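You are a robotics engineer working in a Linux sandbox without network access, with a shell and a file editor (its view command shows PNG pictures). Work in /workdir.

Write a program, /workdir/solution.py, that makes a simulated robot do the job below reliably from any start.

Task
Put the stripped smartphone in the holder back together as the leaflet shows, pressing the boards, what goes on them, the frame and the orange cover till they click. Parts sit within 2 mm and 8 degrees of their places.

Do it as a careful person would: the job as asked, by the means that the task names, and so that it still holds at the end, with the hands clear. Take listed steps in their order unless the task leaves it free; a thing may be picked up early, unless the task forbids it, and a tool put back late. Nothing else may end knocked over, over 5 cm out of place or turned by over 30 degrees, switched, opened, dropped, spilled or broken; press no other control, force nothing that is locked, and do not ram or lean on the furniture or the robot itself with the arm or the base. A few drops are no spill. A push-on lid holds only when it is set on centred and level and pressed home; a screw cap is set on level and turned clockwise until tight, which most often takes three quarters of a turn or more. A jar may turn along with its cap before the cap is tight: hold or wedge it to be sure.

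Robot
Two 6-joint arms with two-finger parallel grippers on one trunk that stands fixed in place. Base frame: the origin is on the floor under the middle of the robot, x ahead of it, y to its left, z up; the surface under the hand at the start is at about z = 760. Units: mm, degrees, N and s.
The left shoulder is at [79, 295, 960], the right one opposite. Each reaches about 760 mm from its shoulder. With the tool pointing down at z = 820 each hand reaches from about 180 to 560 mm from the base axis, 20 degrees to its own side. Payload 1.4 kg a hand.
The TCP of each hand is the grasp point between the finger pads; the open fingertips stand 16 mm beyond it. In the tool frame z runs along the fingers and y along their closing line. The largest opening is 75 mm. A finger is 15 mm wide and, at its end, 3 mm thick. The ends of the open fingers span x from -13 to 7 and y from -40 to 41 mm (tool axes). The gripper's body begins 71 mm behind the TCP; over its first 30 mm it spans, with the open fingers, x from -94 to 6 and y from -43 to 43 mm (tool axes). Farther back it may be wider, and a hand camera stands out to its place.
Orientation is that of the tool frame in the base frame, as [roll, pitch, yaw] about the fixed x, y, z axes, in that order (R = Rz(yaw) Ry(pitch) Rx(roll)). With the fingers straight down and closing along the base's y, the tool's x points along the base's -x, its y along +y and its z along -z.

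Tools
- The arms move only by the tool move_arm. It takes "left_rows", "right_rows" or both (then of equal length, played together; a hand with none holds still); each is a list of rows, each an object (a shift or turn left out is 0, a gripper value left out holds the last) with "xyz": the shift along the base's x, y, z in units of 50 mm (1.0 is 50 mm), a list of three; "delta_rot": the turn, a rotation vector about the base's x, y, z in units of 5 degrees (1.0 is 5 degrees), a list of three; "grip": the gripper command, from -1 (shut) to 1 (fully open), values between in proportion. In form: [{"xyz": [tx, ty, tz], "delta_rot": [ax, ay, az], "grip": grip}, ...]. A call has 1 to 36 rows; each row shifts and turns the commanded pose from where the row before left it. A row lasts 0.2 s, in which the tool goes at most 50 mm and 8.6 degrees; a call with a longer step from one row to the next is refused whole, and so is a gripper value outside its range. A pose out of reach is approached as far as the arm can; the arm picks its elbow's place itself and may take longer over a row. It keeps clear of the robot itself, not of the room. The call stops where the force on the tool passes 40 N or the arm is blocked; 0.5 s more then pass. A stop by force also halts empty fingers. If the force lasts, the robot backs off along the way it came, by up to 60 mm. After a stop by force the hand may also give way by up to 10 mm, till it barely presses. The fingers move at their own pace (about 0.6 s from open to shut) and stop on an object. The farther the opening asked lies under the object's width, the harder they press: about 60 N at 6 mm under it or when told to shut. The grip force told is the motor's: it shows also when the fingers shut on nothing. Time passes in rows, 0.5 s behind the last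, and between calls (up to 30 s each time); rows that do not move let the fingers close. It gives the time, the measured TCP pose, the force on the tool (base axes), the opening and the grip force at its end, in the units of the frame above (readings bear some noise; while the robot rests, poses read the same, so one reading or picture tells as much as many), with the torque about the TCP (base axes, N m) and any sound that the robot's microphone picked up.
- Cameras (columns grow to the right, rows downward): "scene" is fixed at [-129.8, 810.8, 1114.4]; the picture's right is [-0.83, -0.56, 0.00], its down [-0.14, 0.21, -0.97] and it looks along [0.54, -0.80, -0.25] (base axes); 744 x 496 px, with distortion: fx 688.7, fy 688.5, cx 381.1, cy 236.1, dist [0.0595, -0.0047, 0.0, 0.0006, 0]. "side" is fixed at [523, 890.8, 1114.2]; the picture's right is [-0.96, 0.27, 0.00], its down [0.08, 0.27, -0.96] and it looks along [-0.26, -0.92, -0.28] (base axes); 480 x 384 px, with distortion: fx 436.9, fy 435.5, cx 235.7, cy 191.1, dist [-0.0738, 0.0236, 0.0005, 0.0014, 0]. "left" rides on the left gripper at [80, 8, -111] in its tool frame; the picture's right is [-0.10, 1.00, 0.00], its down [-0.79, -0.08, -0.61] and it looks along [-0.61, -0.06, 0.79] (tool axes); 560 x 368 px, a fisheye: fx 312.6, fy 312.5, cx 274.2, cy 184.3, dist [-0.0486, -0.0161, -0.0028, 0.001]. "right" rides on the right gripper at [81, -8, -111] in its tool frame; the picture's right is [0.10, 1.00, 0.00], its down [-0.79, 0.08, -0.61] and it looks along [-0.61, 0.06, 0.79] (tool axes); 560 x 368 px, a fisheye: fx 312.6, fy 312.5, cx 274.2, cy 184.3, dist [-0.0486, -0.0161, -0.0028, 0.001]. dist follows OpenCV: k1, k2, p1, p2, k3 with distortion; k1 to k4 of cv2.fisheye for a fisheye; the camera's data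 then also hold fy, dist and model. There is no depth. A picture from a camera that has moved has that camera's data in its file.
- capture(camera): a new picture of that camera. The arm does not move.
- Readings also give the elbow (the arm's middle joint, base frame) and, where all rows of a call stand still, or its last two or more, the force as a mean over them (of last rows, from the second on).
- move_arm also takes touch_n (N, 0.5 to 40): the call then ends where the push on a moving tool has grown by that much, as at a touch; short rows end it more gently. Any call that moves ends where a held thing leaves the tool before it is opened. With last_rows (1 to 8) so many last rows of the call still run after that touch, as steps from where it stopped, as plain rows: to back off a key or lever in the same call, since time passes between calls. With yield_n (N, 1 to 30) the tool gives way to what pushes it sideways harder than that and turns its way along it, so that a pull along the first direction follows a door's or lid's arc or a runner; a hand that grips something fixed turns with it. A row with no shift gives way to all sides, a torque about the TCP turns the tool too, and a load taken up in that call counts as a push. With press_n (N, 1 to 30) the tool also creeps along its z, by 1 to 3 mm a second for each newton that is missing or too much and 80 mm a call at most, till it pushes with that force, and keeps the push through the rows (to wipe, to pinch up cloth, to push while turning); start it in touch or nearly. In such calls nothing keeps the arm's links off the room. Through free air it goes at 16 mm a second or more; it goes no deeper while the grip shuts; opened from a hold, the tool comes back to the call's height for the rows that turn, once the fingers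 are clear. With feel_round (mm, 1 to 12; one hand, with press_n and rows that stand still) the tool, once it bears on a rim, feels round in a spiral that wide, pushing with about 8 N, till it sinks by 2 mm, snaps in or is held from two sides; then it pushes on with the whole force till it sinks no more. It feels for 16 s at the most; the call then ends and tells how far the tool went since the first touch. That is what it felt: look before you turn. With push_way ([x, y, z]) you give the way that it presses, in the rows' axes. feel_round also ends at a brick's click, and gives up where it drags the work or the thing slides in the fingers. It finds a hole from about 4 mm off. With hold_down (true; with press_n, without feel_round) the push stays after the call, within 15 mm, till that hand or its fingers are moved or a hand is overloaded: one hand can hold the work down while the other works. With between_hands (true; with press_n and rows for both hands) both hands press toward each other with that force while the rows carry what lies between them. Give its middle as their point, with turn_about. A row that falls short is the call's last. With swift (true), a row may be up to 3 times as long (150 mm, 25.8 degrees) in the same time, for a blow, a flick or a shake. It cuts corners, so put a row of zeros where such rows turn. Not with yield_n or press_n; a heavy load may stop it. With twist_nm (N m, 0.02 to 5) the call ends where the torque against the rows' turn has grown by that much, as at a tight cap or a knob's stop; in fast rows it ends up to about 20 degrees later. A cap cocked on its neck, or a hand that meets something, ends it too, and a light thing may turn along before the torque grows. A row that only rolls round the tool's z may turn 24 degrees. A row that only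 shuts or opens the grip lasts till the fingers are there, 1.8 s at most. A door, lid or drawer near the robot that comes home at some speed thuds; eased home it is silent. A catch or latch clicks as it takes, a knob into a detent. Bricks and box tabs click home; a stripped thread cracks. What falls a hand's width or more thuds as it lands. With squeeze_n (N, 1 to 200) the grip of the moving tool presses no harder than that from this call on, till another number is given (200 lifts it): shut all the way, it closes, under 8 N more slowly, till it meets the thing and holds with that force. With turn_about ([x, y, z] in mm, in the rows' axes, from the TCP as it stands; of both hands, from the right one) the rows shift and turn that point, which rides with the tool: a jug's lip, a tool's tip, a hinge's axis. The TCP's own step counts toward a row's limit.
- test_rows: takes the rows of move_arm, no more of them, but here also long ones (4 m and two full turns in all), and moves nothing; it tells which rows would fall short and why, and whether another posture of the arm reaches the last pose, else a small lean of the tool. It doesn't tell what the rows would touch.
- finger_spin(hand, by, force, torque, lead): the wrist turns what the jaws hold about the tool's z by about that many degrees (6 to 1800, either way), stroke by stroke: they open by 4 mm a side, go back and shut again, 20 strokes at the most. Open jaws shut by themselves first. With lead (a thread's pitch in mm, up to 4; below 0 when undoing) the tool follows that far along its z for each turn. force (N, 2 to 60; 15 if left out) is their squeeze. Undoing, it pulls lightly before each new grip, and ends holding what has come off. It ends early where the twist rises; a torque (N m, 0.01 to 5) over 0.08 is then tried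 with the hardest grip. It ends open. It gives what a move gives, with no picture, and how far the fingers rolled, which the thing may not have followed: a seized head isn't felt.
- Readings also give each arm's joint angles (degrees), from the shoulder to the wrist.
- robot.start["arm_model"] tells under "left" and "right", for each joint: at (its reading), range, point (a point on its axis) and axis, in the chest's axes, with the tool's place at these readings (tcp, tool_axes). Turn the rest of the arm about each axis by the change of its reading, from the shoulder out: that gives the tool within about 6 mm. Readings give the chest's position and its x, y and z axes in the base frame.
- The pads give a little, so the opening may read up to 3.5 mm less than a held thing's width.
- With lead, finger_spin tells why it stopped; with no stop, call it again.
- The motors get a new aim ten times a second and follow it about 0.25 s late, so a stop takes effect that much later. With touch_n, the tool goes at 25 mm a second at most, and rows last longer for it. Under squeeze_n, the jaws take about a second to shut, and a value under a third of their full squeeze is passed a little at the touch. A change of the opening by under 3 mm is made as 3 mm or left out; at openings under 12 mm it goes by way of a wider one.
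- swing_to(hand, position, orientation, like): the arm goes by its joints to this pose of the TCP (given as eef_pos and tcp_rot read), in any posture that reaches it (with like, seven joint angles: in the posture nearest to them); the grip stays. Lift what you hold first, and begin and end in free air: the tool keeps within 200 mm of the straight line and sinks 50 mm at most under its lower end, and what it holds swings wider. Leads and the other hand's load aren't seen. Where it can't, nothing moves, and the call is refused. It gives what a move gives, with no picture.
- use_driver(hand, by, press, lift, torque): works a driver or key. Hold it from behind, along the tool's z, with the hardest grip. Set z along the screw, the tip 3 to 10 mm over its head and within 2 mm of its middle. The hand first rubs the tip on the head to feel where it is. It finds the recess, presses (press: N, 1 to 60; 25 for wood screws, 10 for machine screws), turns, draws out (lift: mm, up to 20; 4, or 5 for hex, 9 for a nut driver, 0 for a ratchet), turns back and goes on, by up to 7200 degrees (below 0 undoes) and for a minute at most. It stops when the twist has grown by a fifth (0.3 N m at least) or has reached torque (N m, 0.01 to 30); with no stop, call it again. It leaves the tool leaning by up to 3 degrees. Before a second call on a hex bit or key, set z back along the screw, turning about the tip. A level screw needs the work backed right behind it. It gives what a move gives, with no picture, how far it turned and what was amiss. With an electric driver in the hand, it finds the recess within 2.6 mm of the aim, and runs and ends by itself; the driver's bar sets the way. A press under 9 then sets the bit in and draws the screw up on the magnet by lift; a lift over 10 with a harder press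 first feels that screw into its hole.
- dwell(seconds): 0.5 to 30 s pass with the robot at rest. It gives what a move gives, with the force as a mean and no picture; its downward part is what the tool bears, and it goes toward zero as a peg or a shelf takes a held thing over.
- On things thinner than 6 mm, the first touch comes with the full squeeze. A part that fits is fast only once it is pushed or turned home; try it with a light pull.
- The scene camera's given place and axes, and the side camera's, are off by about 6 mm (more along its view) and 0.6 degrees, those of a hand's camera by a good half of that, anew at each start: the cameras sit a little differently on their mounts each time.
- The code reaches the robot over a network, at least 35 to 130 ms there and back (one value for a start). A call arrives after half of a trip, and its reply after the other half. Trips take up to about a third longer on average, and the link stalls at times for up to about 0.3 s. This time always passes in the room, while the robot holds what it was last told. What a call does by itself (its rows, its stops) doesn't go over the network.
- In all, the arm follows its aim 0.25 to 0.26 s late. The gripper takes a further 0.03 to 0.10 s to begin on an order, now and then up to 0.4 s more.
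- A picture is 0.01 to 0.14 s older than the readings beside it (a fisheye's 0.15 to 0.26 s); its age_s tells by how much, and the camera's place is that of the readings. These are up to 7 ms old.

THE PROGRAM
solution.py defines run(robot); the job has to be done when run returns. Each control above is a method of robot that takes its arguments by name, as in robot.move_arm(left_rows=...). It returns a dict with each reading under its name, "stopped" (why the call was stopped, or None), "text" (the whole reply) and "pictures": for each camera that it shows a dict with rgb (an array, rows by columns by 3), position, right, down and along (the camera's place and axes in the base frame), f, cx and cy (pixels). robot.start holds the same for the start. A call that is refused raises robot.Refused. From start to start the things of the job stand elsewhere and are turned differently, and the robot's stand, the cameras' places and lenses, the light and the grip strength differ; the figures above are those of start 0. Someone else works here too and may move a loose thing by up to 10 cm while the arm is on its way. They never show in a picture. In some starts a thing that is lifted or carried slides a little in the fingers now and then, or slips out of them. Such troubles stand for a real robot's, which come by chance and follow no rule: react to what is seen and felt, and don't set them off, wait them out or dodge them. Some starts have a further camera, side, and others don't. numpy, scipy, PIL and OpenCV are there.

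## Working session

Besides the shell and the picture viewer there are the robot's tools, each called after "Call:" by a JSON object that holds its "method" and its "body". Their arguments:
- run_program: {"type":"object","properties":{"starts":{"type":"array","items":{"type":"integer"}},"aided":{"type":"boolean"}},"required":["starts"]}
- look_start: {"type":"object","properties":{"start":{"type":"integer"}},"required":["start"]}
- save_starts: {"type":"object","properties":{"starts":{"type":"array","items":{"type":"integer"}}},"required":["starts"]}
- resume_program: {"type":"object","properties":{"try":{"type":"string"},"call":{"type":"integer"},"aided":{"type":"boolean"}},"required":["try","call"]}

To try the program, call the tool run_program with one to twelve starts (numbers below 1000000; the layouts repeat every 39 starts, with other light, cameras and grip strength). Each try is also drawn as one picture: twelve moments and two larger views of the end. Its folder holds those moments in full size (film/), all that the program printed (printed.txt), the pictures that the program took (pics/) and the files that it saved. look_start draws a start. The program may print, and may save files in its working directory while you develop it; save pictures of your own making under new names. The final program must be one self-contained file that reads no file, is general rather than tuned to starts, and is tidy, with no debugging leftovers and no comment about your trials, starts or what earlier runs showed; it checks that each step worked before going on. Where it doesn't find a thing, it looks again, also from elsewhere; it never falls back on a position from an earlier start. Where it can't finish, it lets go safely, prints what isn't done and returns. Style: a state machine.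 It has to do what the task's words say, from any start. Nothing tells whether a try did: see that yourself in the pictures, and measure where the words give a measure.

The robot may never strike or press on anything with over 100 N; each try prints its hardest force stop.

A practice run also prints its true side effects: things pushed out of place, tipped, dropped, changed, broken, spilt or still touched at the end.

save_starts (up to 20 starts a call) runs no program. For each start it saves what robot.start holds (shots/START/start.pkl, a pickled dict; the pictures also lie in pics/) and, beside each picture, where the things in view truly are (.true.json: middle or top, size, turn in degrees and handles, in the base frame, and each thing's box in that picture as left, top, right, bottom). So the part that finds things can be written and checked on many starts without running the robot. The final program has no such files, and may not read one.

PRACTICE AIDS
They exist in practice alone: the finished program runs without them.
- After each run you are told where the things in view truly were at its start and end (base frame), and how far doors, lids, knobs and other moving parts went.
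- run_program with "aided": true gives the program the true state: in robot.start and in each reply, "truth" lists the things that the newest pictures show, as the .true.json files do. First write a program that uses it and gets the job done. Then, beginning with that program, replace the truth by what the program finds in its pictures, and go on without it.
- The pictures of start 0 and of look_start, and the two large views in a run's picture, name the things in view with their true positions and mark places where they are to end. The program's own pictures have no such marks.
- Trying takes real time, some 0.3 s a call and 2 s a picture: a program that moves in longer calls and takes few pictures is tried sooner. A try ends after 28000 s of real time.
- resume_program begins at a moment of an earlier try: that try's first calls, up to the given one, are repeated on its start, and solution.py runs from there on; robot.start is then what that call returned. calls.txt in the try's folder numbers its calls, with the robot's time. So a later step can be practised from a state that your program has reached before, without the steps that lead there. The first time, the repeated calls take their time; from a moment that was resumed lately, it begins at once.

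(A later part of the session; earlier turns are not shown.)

View /tmp/a.png

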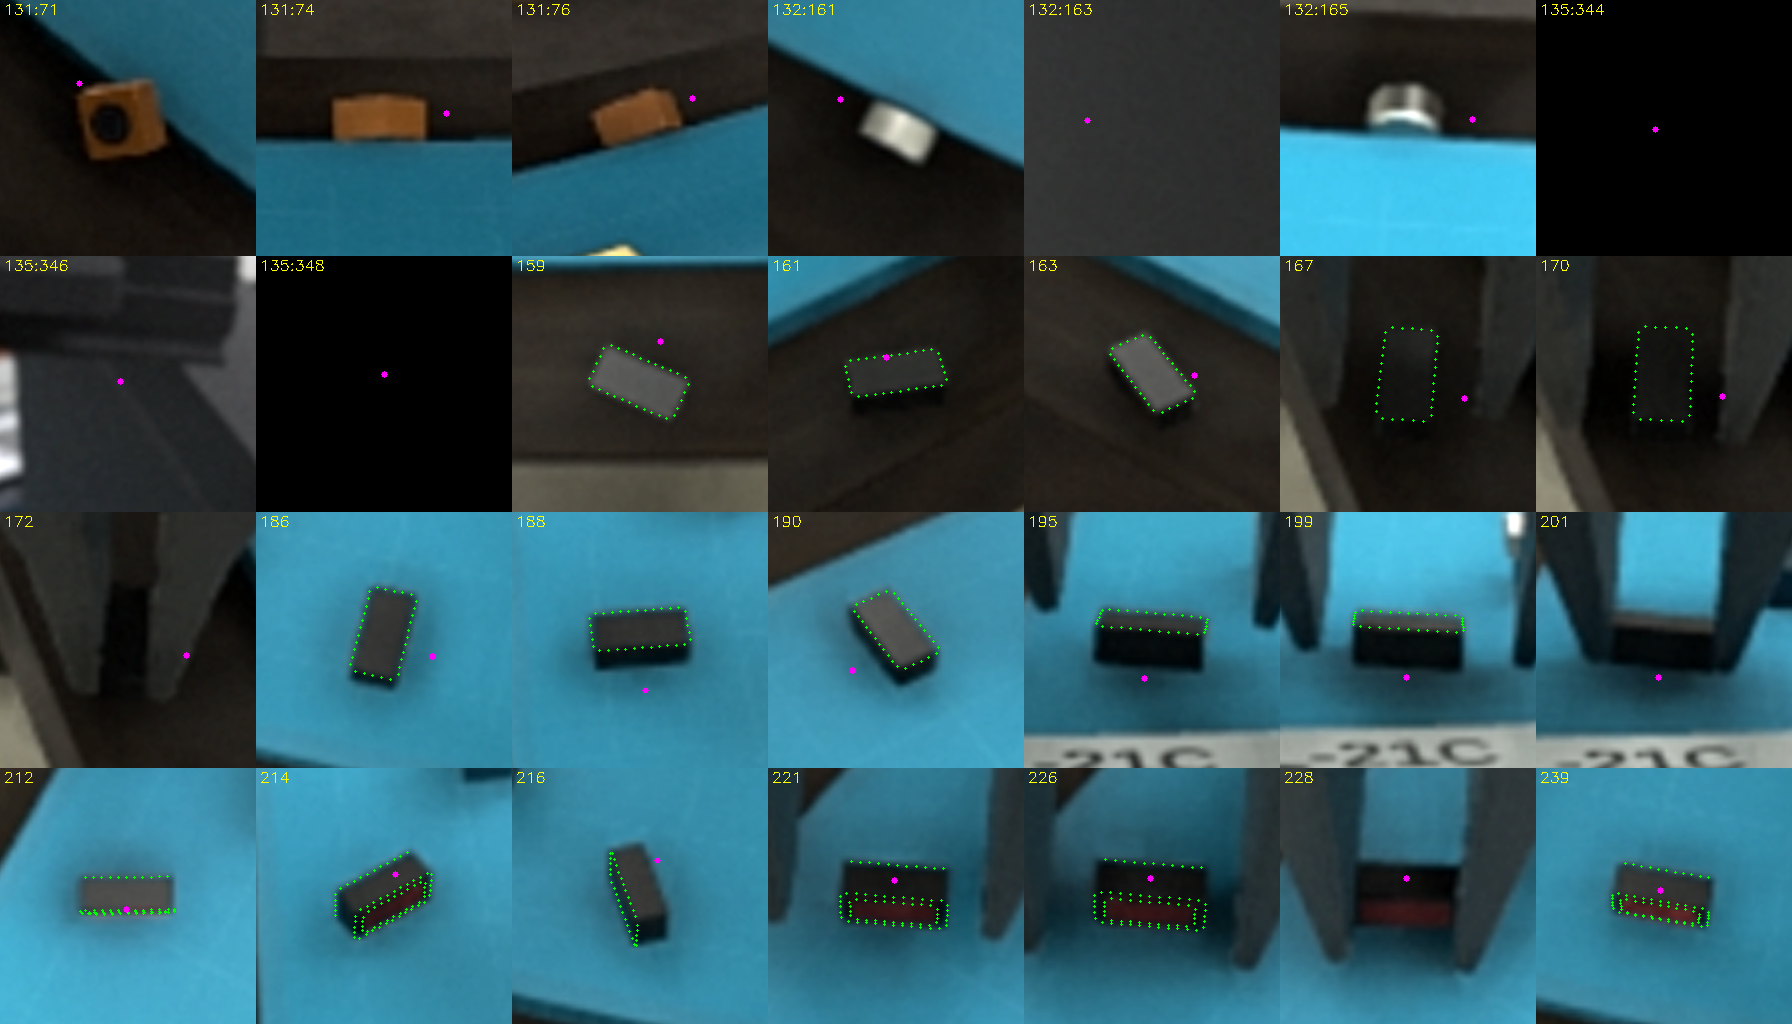

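```bash
cd /workdir/dev; wc -l src/*; cat src/10_geometry.py src/20_shapes.py src/25_parts.py
```

```text
   105 src/10_geometry.py
   117 src/20_shapes.py
   223 src/25_parts.py
   263 src/30_view.py
   275 src/35_find.py
   410 src/40_arm.py
   107 src/50_grasp.py
   257 src/60_plan.py
   506 src/70_job.py
  2263 total
import contextlib
import copy
import enum
import functools
import itertools
import math
from collections import Counter
from dataclasses import dataclass, replace

import cv2
import numpy as np
from scipy.spatial.transform import Rotation

cv2.setNumThreads(1)
DEG = math.pi / 180


# ---------------------------------------------------------------- geometry

def pose(rotation=None, place=(0, 0, 0)):
    m = np.eye(4)
    if rotation is not None:
        m[:3, :3] = rotation
    m[:3, 3] = place
    return m


def shift(x=0.0, y=0.0, z=0.0):
    return pose(None, (x, y, z))


def inverse(m):
    return pose(m[:3, :3].T, -m[:3, :3].T @ m[:3, 3])


def apply(m, points):
    return np.asarray(points, float) @ m[:3, :3].T + m[:3, 3]


def spin(axis, angle):
    """Rotation matrix about a unit axis (radians)."""
    x, y, z = axis
    c, s = math.cos(angle), math.sin(angle)
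    t = 1 - c
    return np.array([[t * x * x + c, t * x * y - s * z, t * x * z + s * y],
                     [t * x * y + s * z, t * y * y + c, t * y * z - s * x],
                     [t * x * z - s * y, t * y * z + s * x, t * z * z + c]])


def turn(axis, degrees):
    """Pose that turns about the x, y or z axis."""
    return pose(spin(np.eye(3)["xyz".index(axis)], degrees * DEG))


def from_vector(vector):
    angle = math.sqrt(vector @ vector)
    return spin(vector / angle, angle) if angle > 1e-12 else np.eye(3)


def to_vector(rotation):
    return cv2.Rodrigues(np.ascontiguousarray(rotation))[0].ravel() if np.trace(rotation) < 2.99 else \
        0.5 * np.array([rotation[2, 1] - rotation[1, 2], rotation[0, 2] - rotation[2, 0],
                        rotation[1, 0] - rotation[0, 1]]) * (1 + (3 - np.trace(rotation)) / 6)


def from_twist(twist):
    return pose(from_vector(twist[3:]), twist[:3])


def to_twist(m):
    return np.concatenate([m[:3, 3], to_vector(m[:3, :3])])


def miss_between(a, b):
    """The shift and turn that lead from one pose to another, in the outer frame's axes."""
    return np.concatenate([b[:3, 3] - a[:3, 3], to_vector(b[:3, :3] @ a[:3, :3].T)])


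def apart(a, b):
    """Distance (mm) and angle (degrees) between two poses."""
    twist = to_twist(inverse(a) @ b)
    return np.linalg.norm(twist[:3]), np.linalg.norm(twist[3:]) / DEG


def heading(m):
    return math.atan2(m[1, 0], m[0, 0]) / DEG


def unit(vector):
    vector = np.asarray(vector, float)
    return vector / (np.linalg.norm(vector, axis=-1, keepdims=True) + 1e-12)


def certainty(mm, degrees):
    """Information matrix of a pose that is known to within these spreads."""
    spread = np.concatenate([np.broadcast_to(mm, 3), np.broadcast_to(degrees, 3) * DEG])
    return np.diag(spread ** -2.0)


FINGERS_DOWN = pose(np.diag([-1.0, 1.0, -1.0]))


def hand_pose(place, bearing=0.0, lean=0.0):
    """The hand with its fingers closing level, leaning its tips out towards a bearing."""
    return shift(*place) @ turn("z", bearing) @ turn("y", -lean) @ FINGERS_DOWN


# ---------------------------------------------------------------- edge models
# An edge model has a row for each sample point: place, direction, the way into the face that it
# bounds, the colour step expected on entering that face (zero: any), and the normals of the two
# faces that meet there.

UP = np.array([0.0, 0.0, 1.0])
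ANY = (0, 0, 0)
BLUE, YELLOW, DARK, WOOD = np.array([[45, 130, 160], [200, 160, 40], [65, 65, 68], [150, 115, 50.0]])


def edge(a, b, inward, step=ANY, faces=(UP, UP), gap=2.0, trim=1.0):
    a, b = np.array(a, float), np.array(b, float)
    length = np.linalg.norm(b - a)
    trim = min(trim, length / 3)
    along = np.linspace(trim, length - trim, max(2, round((length - 2 * trim) / gap) + 1))
    rest = np.concatenate([unit(b - a), inward, unit(step), *faces])
    return np.hstack([a + along[:, None] * unit(b - a), np.tile(rest, (len(along), 1))])


def outline(x0, x1, y0, y1, z, step=ANY, gap=2.0, trim=1.0):
    """The four edges of a level rectangle."""
    more = dict(step=step, gap=gap, trim=trim)
    return np.vstack([edge((x0, y0, z), (x0, y1, z), (1, 0, 0), **more),
                      edge((x1, y0, z), (x1, y1, z), (-1, 0, 0), **more),
                      edge((x0, y0, z), (x1, y0, z), (0, 1, 0), **more),
                      edge((x0, y1, z), (x1, y1, z), (0, -1, 0), **more)])


def moved(edges, m):
    vectors = edges.reshape(-1, 6, 3).copy()
    vectors[:, [0, 1, 2, 4, 5]] = vectors[:, [0, 1, 2, 4, 5]] @ m[:3, :3].T
    vectors[:, 0] += m[:3, 3]
    return vectors.reshape(-1, 18)


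# ---------------------------------------------------------------- the bench
# The mat frame has its origin on the mat under the holder's middle, x away from the robot,
# y along the phone towards its camera end and z up.

TABLE_Z, TABLE_EDGE, STAND_Z = -6.0, -220.0, 6.8
MAT = (-190.2, 79.9, -330.8, 330.8)
JAWS = [(30.9, 35.95, -21.25, 21.25), (-35.95, -30.9, -21.25, 21.25),
        (-16.3, 16.3, 71.5, 76.53), (-16.3, 16.3, -76.53, -71.5)]
JAW_Z = 19.3
HOLDER = (39.92, 88.0, 15.58)
FLOOR_Z = 19.5
TRAVEL_Z = 68.0
MAT_HEIGHT = 760 - TABLE_Z       # over the floor, roughly
STAND_FRONT, STAND_TOP, PILLAR = 167.0, 855.0, 85.0     # the robot's stand and the radius of a shoulder on it
LEAFLET_FOOT, LEAFLET_NORMAL, LEAFLET_SPAN = np.array([83.0, 0, -3]), np.array([-0.866, 0, 0.5]), (-170, 260)
HOLDER_CORNERS = np.array([[x * sx, y * sy, z] for sx, sy in itertools.product((-1, 1), (-1, -0.3, 0.3, 1))
                           for x, y, z in ((41, 89, 0), (41, 89, 16), (36, 77, 22))])
KNOB_CORNERS = np.array(list(itertools.product((-10, 10), (-112, -88), (0, 19))), float)


def level_rim(x0, x1, y0, y1, z):
    corners = np.array([[x0, y0, z], [x1, y0, z], [x1, y1, z], [x0, y1, z], [x0, y0, z]])
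    return np.vstack([np.linspace(a, b, 40) for a, b in zip(corners, corners[1:])])


MAT_RIM = level_rim(*MAT, 0)
BENCH_RIM, WOOD_RIM = (level_rim(x, 200, -450, 450, TABLE_Z) for x in (TABLE_EDGE, -30))
LEAFLET_RIM = level_rim(LEAFLET_FOOT[0] - 2, 400, LEAFLET_SPAN[0] - 4, LEAFLET_SPAN[1] + 4, 0)
LEAFLET_FACE = LEAFLET_RIM + (LEAFLET_RIM[:, :1] - LEAFLET_FOOT[0]) * [-0.5, 0, 0.866]


def bench_edges():
    x, y, z = HOLDER
    x0, x1, y0, y1 = MAT
    rows = [outline(*jaw, JAW_Z, YELLOW - DARK, gap=1.5) for jaw in JAWS]
    for inward, a, b in (((-1, 0, 0), (x, -y, z), (x, y, z)), ((0, 1, 0), (-x, -y, z), (x, -y, z)),
                         ((0, -1, 0), (-x, y, z), (x, y, z))):
        rows.append(edge(a, b, inward, DARK - BLUE, (np.array(inward),) * 2, gap=3.0, trim=3.0))
    for inward, a, b, beyond in (((-1, 0, 0), (x1, y0, 0), (x1, y1, 0), WOOD),
                                 ((1, 0, 0), (x0, y0, 0), (x0, y1, 0), DARK),
                                 ((0, 1, 0), (x0, y0, 0), (x1, y0, 0), DARK),
                                 ((0, -1, 0), (x0, y1, 0), (x1, y1, 0), DARK)):
        rows.append(edge(a, b, inward, BLUE - beyond, gap=7.0, trim=15.0))
    return np.vstack(rows)


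BENCH_EDGES = bench_edges()

# ---------------------------------------------------------------- the hand
# In the tool frame the straight side of the fingers faces the camera (+x), and they flare out
# on the other side.

TIP_Z, TIP_HALF, TIP_THICK = 15.9, 6.0, 2.7
TIP = np.array([0, 0, TIP_Z])
FULL_OPENING = 75.0
WRIST, WRIST_LINK = np.array([-44, 0, -166.3]), 74.0      # where the last two axes meet, and how far behind the one before lies
HAND_HULL = np.array([[x, y, z] for x, z, half in ((6, -58, 55), (-94, -60, 55), (-98, -130, 45), (-90, -200, 50),
                                                   (0, -200, 50), (102, -110, 24), (82, -92, 24))
                      for y in (-half, half)])
FINGER_SECTIONS = [(TIP_Z, -TIP_HALF, TIP_THICK), (1, -18, 5.2), (-12.3, -30, 7.5), (-28, -48, 14), (-45, -70, 21),
                   (-60, -90, 23)]      # z, the flared side's x, thickness


def finger_corners(opening, side):
    return np.array([[x, side * (opening / 2 + y), z] for z, back, thick in FINGER_SECTIONS
                     for x in (TIP_HALF, back) for y in (0, thick)])


def finger_edges(opening):
    rows = []
    for side in (-1, 1):
        inner_tip, outer_tip, knee, root, back_tip, flare = (np.array([
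            [5.7, 0, 14.75], [6.06, 2.69, 15.44], [6.18, 7.51, -12.28], [6.26, 21.08, -45], [-6.18, -0.1, 13.95],
            [-30.9, 0.78, -14]]) + [0, opening / 2, 0]) * [1, side, 1]
        front, inner = np.eye(3)[0], np.array([0, -side, 0])
        for a, b, inward, face in ((outer_tip, knee, inner, front), (knee, root, inner, front),
                                   (inner_tip, outer_tip, -UP, front), (inner_tip, back_tip, -UP, inner),
                                   (back_tip, flare, front, inner)):
            rows.append(edge(a, b, inward, (-0.4, -1, -1), (face, face), gap=1.6, trim=1.5))
    return np.vstack(rows)


# ---------------------------------------------------------------- the parts
# A part's frame has its origin under its middle and, once it is seated, the mat frame's axes.

class Paint(enum.Enum):
    """Red, green and blue in the light from above, with the mat as the standard; then how much it shines."""
    RED = (1.17, 0.5, 0.45, 0)
    AMBER = (1.3, 0.85, 0.5, 0.3)
    ORANGE = (1.43, 0.72, 0.38, 0)
    YELLOW = (1.33, 1.13, 0.53, 0)
    GREEN = (0.53, 0.77, 0.57, 0.9)
    BLUE = (0.55, 0.68, 1.0, 0.3)
    NAVY = (0.6, 0.66, 0.76, 0.9)
    BLACK = (0.39, 0.39, 0.42, 0.4)
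    GLASS = (0.47, 0.45, 0.44, 1)
    GREY = (0.62, 0.64, 0.67, 0)
    MESH = (0.84, 0.8, 0.73, 0.2)
    WHITE = (1.52, 1.5, 1.42, 0)
    STEEL = (1.02, 1.0, 0.95, 0.5)
    SILVER = (1.55, 1.52, 1.45, 0.9)
    GOLD = (1.4, 1.17, 0.6, 1)

    @property
    def rgb(self):
        return np.array(self.value[:3])


@dataclass
class Shape:
    """A block, a disc or a flat patch on a part; one without paint is a hole."""
    size: tuple
    z: tuple
    paint: Paint
    at: tuple = (0.0, 0.0)
    corner: float = 0.0
    solid: bool = True

    def covers(self, points, margin=0.0):
        beyond = np.abs(points[:, :2] - self.at) - np.array(self.size) / 2 + self.corner
        return np.linalg.norm(np.maximum(beyond, 0), axis=1) + np.minimum(beyond.max(1), 0) < self.corner + margin

    def rim(self, gap):
        """Points round its outline, and their outward normals."""
        flat, points, normals = np.array(self.size) / 2 - self.corner, [], []
        trim = 0 if self.corner else 0.9
        for normal in np.array([[1, 0], [0, 1], [-1, 0], [0, -1]]):
            across = normal[::-1] * [-1, 1]
            out, half = abs(flat @ normal), abs(flat @ across)
            if half > trim:
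                for along in np.linspace(trim - half, half - trim, max(2, int(2 * half / gap))):
                    points.append((out + self.corner) * normal + along * across)
                    normals.append(normal)
            count = math.ceil(self.corner * math.pi / 2 / gap)
            for angle in (np.arange(count) + 0.5) * math.pi / 2 / max(count, 1):
                normals.append(normal * math.cos(angle) + across * math.sin(angle))
                points.append(out * normal + half * across + self.corner * normals[-1])
        return np.array(points) + self.at, np.column_stack([normals, np.zeros(len(normals))])

    def faces(self):
        """Its faces' outlines and normals, the top last."""
        corners = np.array([(1, 1), (-1, 1), (-1, -1), (1, -1), (1, 1)]) * (np.array(self.size) / 2 - self.corner) + self.at
        ring = []
        for quarter, (a, b) in enumerate(zip(corners, corners[1:])):
            angles = (quarter + np.linspace(0, 1, 4 if self.corner else 1)[::-1]) * math.pi / 2
            arc = (a + self.corner * np.column_stack([np.cos(angles), np.sin(angles)]))[::-1]
            count = math.ceil(np.linalg.norm(b - a) / 20)
            ring += [*arc[:-1], *(arc[-1] + (b - a) * i / count for i in range(count))]
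        low, high = (np.column_stack([ring, np.full(len(ring), z)]) for z in self.z)
        for i in range(len(ring)) if self.solid else ():
            yield np.array([low[i - 1], low[i], high[i], high[i - 1]]), unit(np.cross(low[i] - low[i - 1], UP))
        if self.solid:
            yield low, -UP
        yield high, UP


def patch(size, z, paint, at=(0.0, 0.0), corner=0.0):
    return Shape(size, (z, z), paint, at, corner, False)


def spot(width, z, paint, at=(0.0, 0.0)):
    return patch((width, width), z, paint, at, width / 2)


def socket(size, at, board):
    """The low wall round a seat on a board."""
    return [Shape((size[0] + 2.5, size[1] + 2.5), (2, 3.1), Paint.STEEL, at), patch(size, 2.85, board, at)]


@dataclass
class Grip:
    """Two opposite faces: their normal's axis, their middle, how far apart and how long and high they are."""
    axis: int
    middle: tuple
    width: float
    length: float
    z: tuple
    floor: float        # the fingers stay this far over the part's underside at its seat
    cost: float = 0.0


class Guide(enum.Enum):
    """What leads a part into its seat; the value is the way to draw its low corner, outwards or inwards."""
    POCKET = 1
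    NOTHING = 0
    LID = -1


class Part:
    """A part with its seat (on the phone or on a board), the height of the rim round that, and where to press it."""

    def __init__(self, name, shapes, seat, symmetry, rim, grips=None, floor=0.0, on=None, guide=Guide.POCKET,
                 clicks=True, press=(0, 0, 0), on_stand=False):
        self.name, self.shapes, self.symmetry, self.on, self.clicks = name, shapes, symmetry, on, clicks
        self.seat, self.rim, self.guide, self.on_stand = shift(*seat), rim, guide, on_stand
        self.press_at, self.press_opening = np.array(press[:2], float), press[2]
        solids = [shape for shape in shapes if shape.solid]
        self.half = np.max([np.abs(s.at) + np.array(s.size) / 2 for s in solids], axis=0)
        self.height = max(s.z[1] for s in solids)
        self.radius = np.linalg.norm(self.half)
        self.small = self.radius < 12
        self.thin = self.small and self.height < 4      # it doesn't stand out of the fingers far enough to be pressed in them
        self.middle = np.array([0, 0, self.height / 2])
        self.corners = np.array(list(itertools.product(*zip(-self.half, self.half), (0, self.height))))
        self.skirt = np.array([[*point, min(self.height, 3)] for point in Shape(2 * self.half, (0, 0), None).rim(1.5)[0]])
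        self.stand = np.array([[*-np.maximum(self.half - 2.5, 3), -STAND_Z], [*np.maximum(self.half - 2.5, 3), -0.5]])
        self.stand_corners = np.array(list(itertools.product(*self.stand.T)))
        self.blocks = np.array([[[*(s.at + k * np.array(s.size) / 2), z] for k, z in zip((-1, 1), s.z)] for s in solids])
        self.grips = grips or [Grip(axis, (0, 0), 2 * self.half[axis], 2 * self.half[1 - axis], (0, self.height), floor)
                               for axis in (0, 1) if 2 * self.half[axis] < FULL_OPENING - 10]
        self.edges = np.vstack([rows for shape in shapes for rows in self.edges_of(shape)])
        outlines, normals, self.paints = zip(*((*face, shape.paint) for shape in shapes for face in shape.faces()))
        self.points, self.normals = np.vstack(outlines), np.array(normals)
        self.starts = np.cumsum([0, *map(len, outlines)])       # where each face's outline begins among the points
        self.looks = np.array([paint.value if paint else (0, 0, 0, 0) for paint in self.paints])

    def edges_of(self, shape):
        points, outward = shape.rim(1.2 if self.radius < 20 else 2.0)
        below = [s.paint for s in self.shapes[:self.shapes.index(shape)] if s.covers(np.array([shape.at]))[0]]
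        step = unit(shape.paint.rgb - below[-1].rgb) if below and shape.paint and below[-1] else ANY
        each = np.ones((len(points), 1))
        along = np.cross(UP, outward)
        yield np.hstack([points, each * shape.z[1], along, -outward, each * step, each * UP, each * UP])
        if shape.solid and shape.z[0] == 0:
            facing = outward - 0.25 * UP
            yield np.hstack([points, each * shape.z[0], along, each * UP, each * ANY, facing, facing])
            yield np.hstack([points, each * shape.z[0], along, -outward, each * ANY, each * -UP, each * -UP])

    def edges_from(self, eye):
        """The edges that the part itself doesn't hide from a place in its frame."""
        points = self.edges[:, None, :3]
        way = unit(eye - points) + 1e-9
        inset = np.array([0.5, 0.5, 0.3])
        a, b = (self.blocks[:, 0] + inset - points) / way, (self.blocks[:, 1] - inset - points) / way
        hidden = np.maximum(np.minimum(a, b).max(2), 0.6) < np.maximum(a, b).min(2)
        return self.edges[~hidden.any(1)]

    def turns(self):
        """The turns about its z that leave it as it is."""
        return [turn("z", 360 * i / self.symmetry) for i in range(self.symmetry)]

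    def facings(self, odd):
        """The rotations that lay it upright each way round or, for a small part and if odd ones are wanted, on any face."""
        if not self.small:
            return [turn("z", angle) for angle in range(0, 360 // self.symmetry, 90 if np.ptp(self.half) < 5 else 180)]
        return [np.eye(4)] + ([turn("x", 90), turn("x", 180)] + [turn("y", 90)] * (self.symmetry < 4)) * odd


def make_parts():
    """The parts in the leaflet's order."""
    p = Paint
    loose = dict(rim=2.1, floor=3.0, clicks=False)
    logic = Part("logic board", [
        Shape((50, 34.5), (0, 2), p.NAVY), *socket((13.1, 15.2), (13.15, -7.85), p.NAVY),
        *socket((15.2, 14.2), (-11.5, -6.7), p.NAVY), *socket((10.2, 10.2), (12.0, 10.7), p.NAVY),
        *socket((12.2, 12.2), (-12.5, 10.2), p.NAVY),
        *[Shape((3.5, 12.05), (2, 6.55), p.STEEL, (x, 0.1)) for x in (-23.27, 23.27)]],
        (0, 30.7, FLOOR_Z), 1, 2.1, on_stand=True,
        grips=[Grip(0, (0, 0.1), 50, 12, (2, 6.5), 3.0)] + [Grip(1, (x, 0.1), 12, 3.5, (2, 6.5), 3.4, 3) for x in (-23.3, 23.3)])
    charging = Part("charging board", [
        Shape((28.1, 21.3), (0, 2), p.GREEN), *socket((12.2, 18.3), (-7.02, -0.36), p.GREEN),
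        Shape((7, 6.85), (2, 5.55), p.SILVER, (6.75, -7.9))],
        (-5.6, -53.5, FLOOR_Z), 1, 2.1, on_stand=True, press=(-1, 2, 0),
        grips=[Grip(axis, (6.75, -7.9), 7, 7, (2, 5.5), floor) for axis, floor in ((0, 3.3), (1, 2.7))])
    return [
        Part("headphone module", [Shape((7.9, 12.9), (0, 5.7), p.WHITE),
                                  *[patch((5.85, 1.55), 5.9, p.GOLD, (0, y)) for y in (-3.63, 0, 3.63)]],
             (17, 57.8, FLOOR_Z), 2, **loose),
        Part("selfie camera", [Shape((9.1, 9.1), (0, 5.0), p.AMBER), spot(5.85, 5.25, p.GLASS)],
             (-17, 59.5, FLOOR_Z), 4, **loose),
        Part("earpiece", [Shape((13.95, 6.95), (0, 4.95), p.BLACK), patch((11.4, 4.9), 5.15, p.RED)],
             (0, 61, FLOOR_Z), 2, **loose),
        Part("vibration motor", [Shape((9.85, 9.85), (0, 5.1), p.SILVER, corner=4.925), spot(6.6, 5.25, p.BLUE)],
             (17.5, -55.5, FLOOR_Z), 12, **loose),
        charging, logic,
        Part("sim reader", [Shape((13.1, 15.1), (0, 3.7), p.WHITE), patch((7.9, 8.9), 3.9, p.RED),
                            patch((4.7, 5.3), 3.95, p.GOLD)],
             (13.15, -7.85, 2), 2, 1.6, floor=2.1, on=logic, on_stand=True),
        Part("shield can", [Shape((15.0, 14.05), (0, 3.7), p.GOLD)],
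             (-11.6, -8.2, 2), 2, 1.6, floor=2.1, on=logic, on_stand=True),
        Part("wide camera", [Shape((10, 10), (0, 5.15), p.BLACK), spot(5.8, 5.9, p.BLUE), spot(2.8, 5.9, p.GLASS)],
             (12.0, 10.7, 2), 4, 1.6, floor=2.8, on=logic),
        Part("main camera", [Shape((11.9, 11.9), (0, 6.75), p.SILVER), spot(9.65, 7.15, p.GLASS)],
             (-12.5, 10.2, 2), 4, 1.6, floor=3.4, on=logic),
        Part("loudspeaker", [Shape((11.9, 18), (0, 5.2), p.GREY), patch((8.5, 13.3), 5.6, p.MESH)],
             (-6.7, -0.6, 2), 2, 1.6, floor=2.8, on=charging),
        Part("battery", [Shape((48, 52), (0, 5.85), p.WHITE), patch((48, 4.4), 5.9, p.YELLOW, (0, 23.8))],
             (0, -15.1, FLOOR_Z), 1, **loose),
        Part("link strip", [Shape((7.2, 60.2), (4.3, 5.27), p.AMBER),
                            *[Shape((6.3, 5.1), (0, 5.55), p.SILVER, (0, y)) for y in (-33.33, 33.33)]],
             (1.4, -14.7, FLOOR_Z + 2), 2, 1.6, guide=Guide.NOTHING, press=(0, 0, 64),
             grips=[Grip(0, (0, 0), 7, 30, (4.3, 5.3), 3.6)]),
        Part("connector clip", [Shape((18.6, 9.1), (1.4, 2.35), p.STEEL),
                                *[Shape((5.6, 8.9), (0, 3.6), p.STEEL, (x, 0)) for x in (-12.1, 12.1)],
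                                *[spot(1.85, 3.7, p.BLACK, (x, 0)) for x in (-12.0, 12.0)]],
             (1.4, -11.7, 5.7), 2, 0.8, floor=1.0, on=logic, guide=Guide.NOTHING, on_stand=True),
        Part("mid frame", [Shape((55.6, 137), (0, 10.5), p.GREY, corner=7.2), patch((53, 53.9), 10.5, None, (0, -14.95)),
                           patch((36.6, 13.4), 10.7, p.WHITE, (0, 23.66)), spot(10.7, 10.5, None, (-12.5, 40.75)),
                           spot(8.7, 10.5, None, (12.1, 41.25))],
             (0, 0, FLOOR_Z), 1, 4.0, floor=4.0, guide=Guide.LID, press=(0, -13, 66)),
        Part("rear cover", [Shape((59.05, 140), (0, 10.3), p.ORANGE, corner=9.3),
                            patch((41.9, 17.9), 10.7, p.BLACK, (0, 40.73), 5.2)],
             (0, 0, FLOOR_Z + 1), 1, 7.0, floor=4.0, guide=Guide.LID, press=(0, 0, 40))]
```

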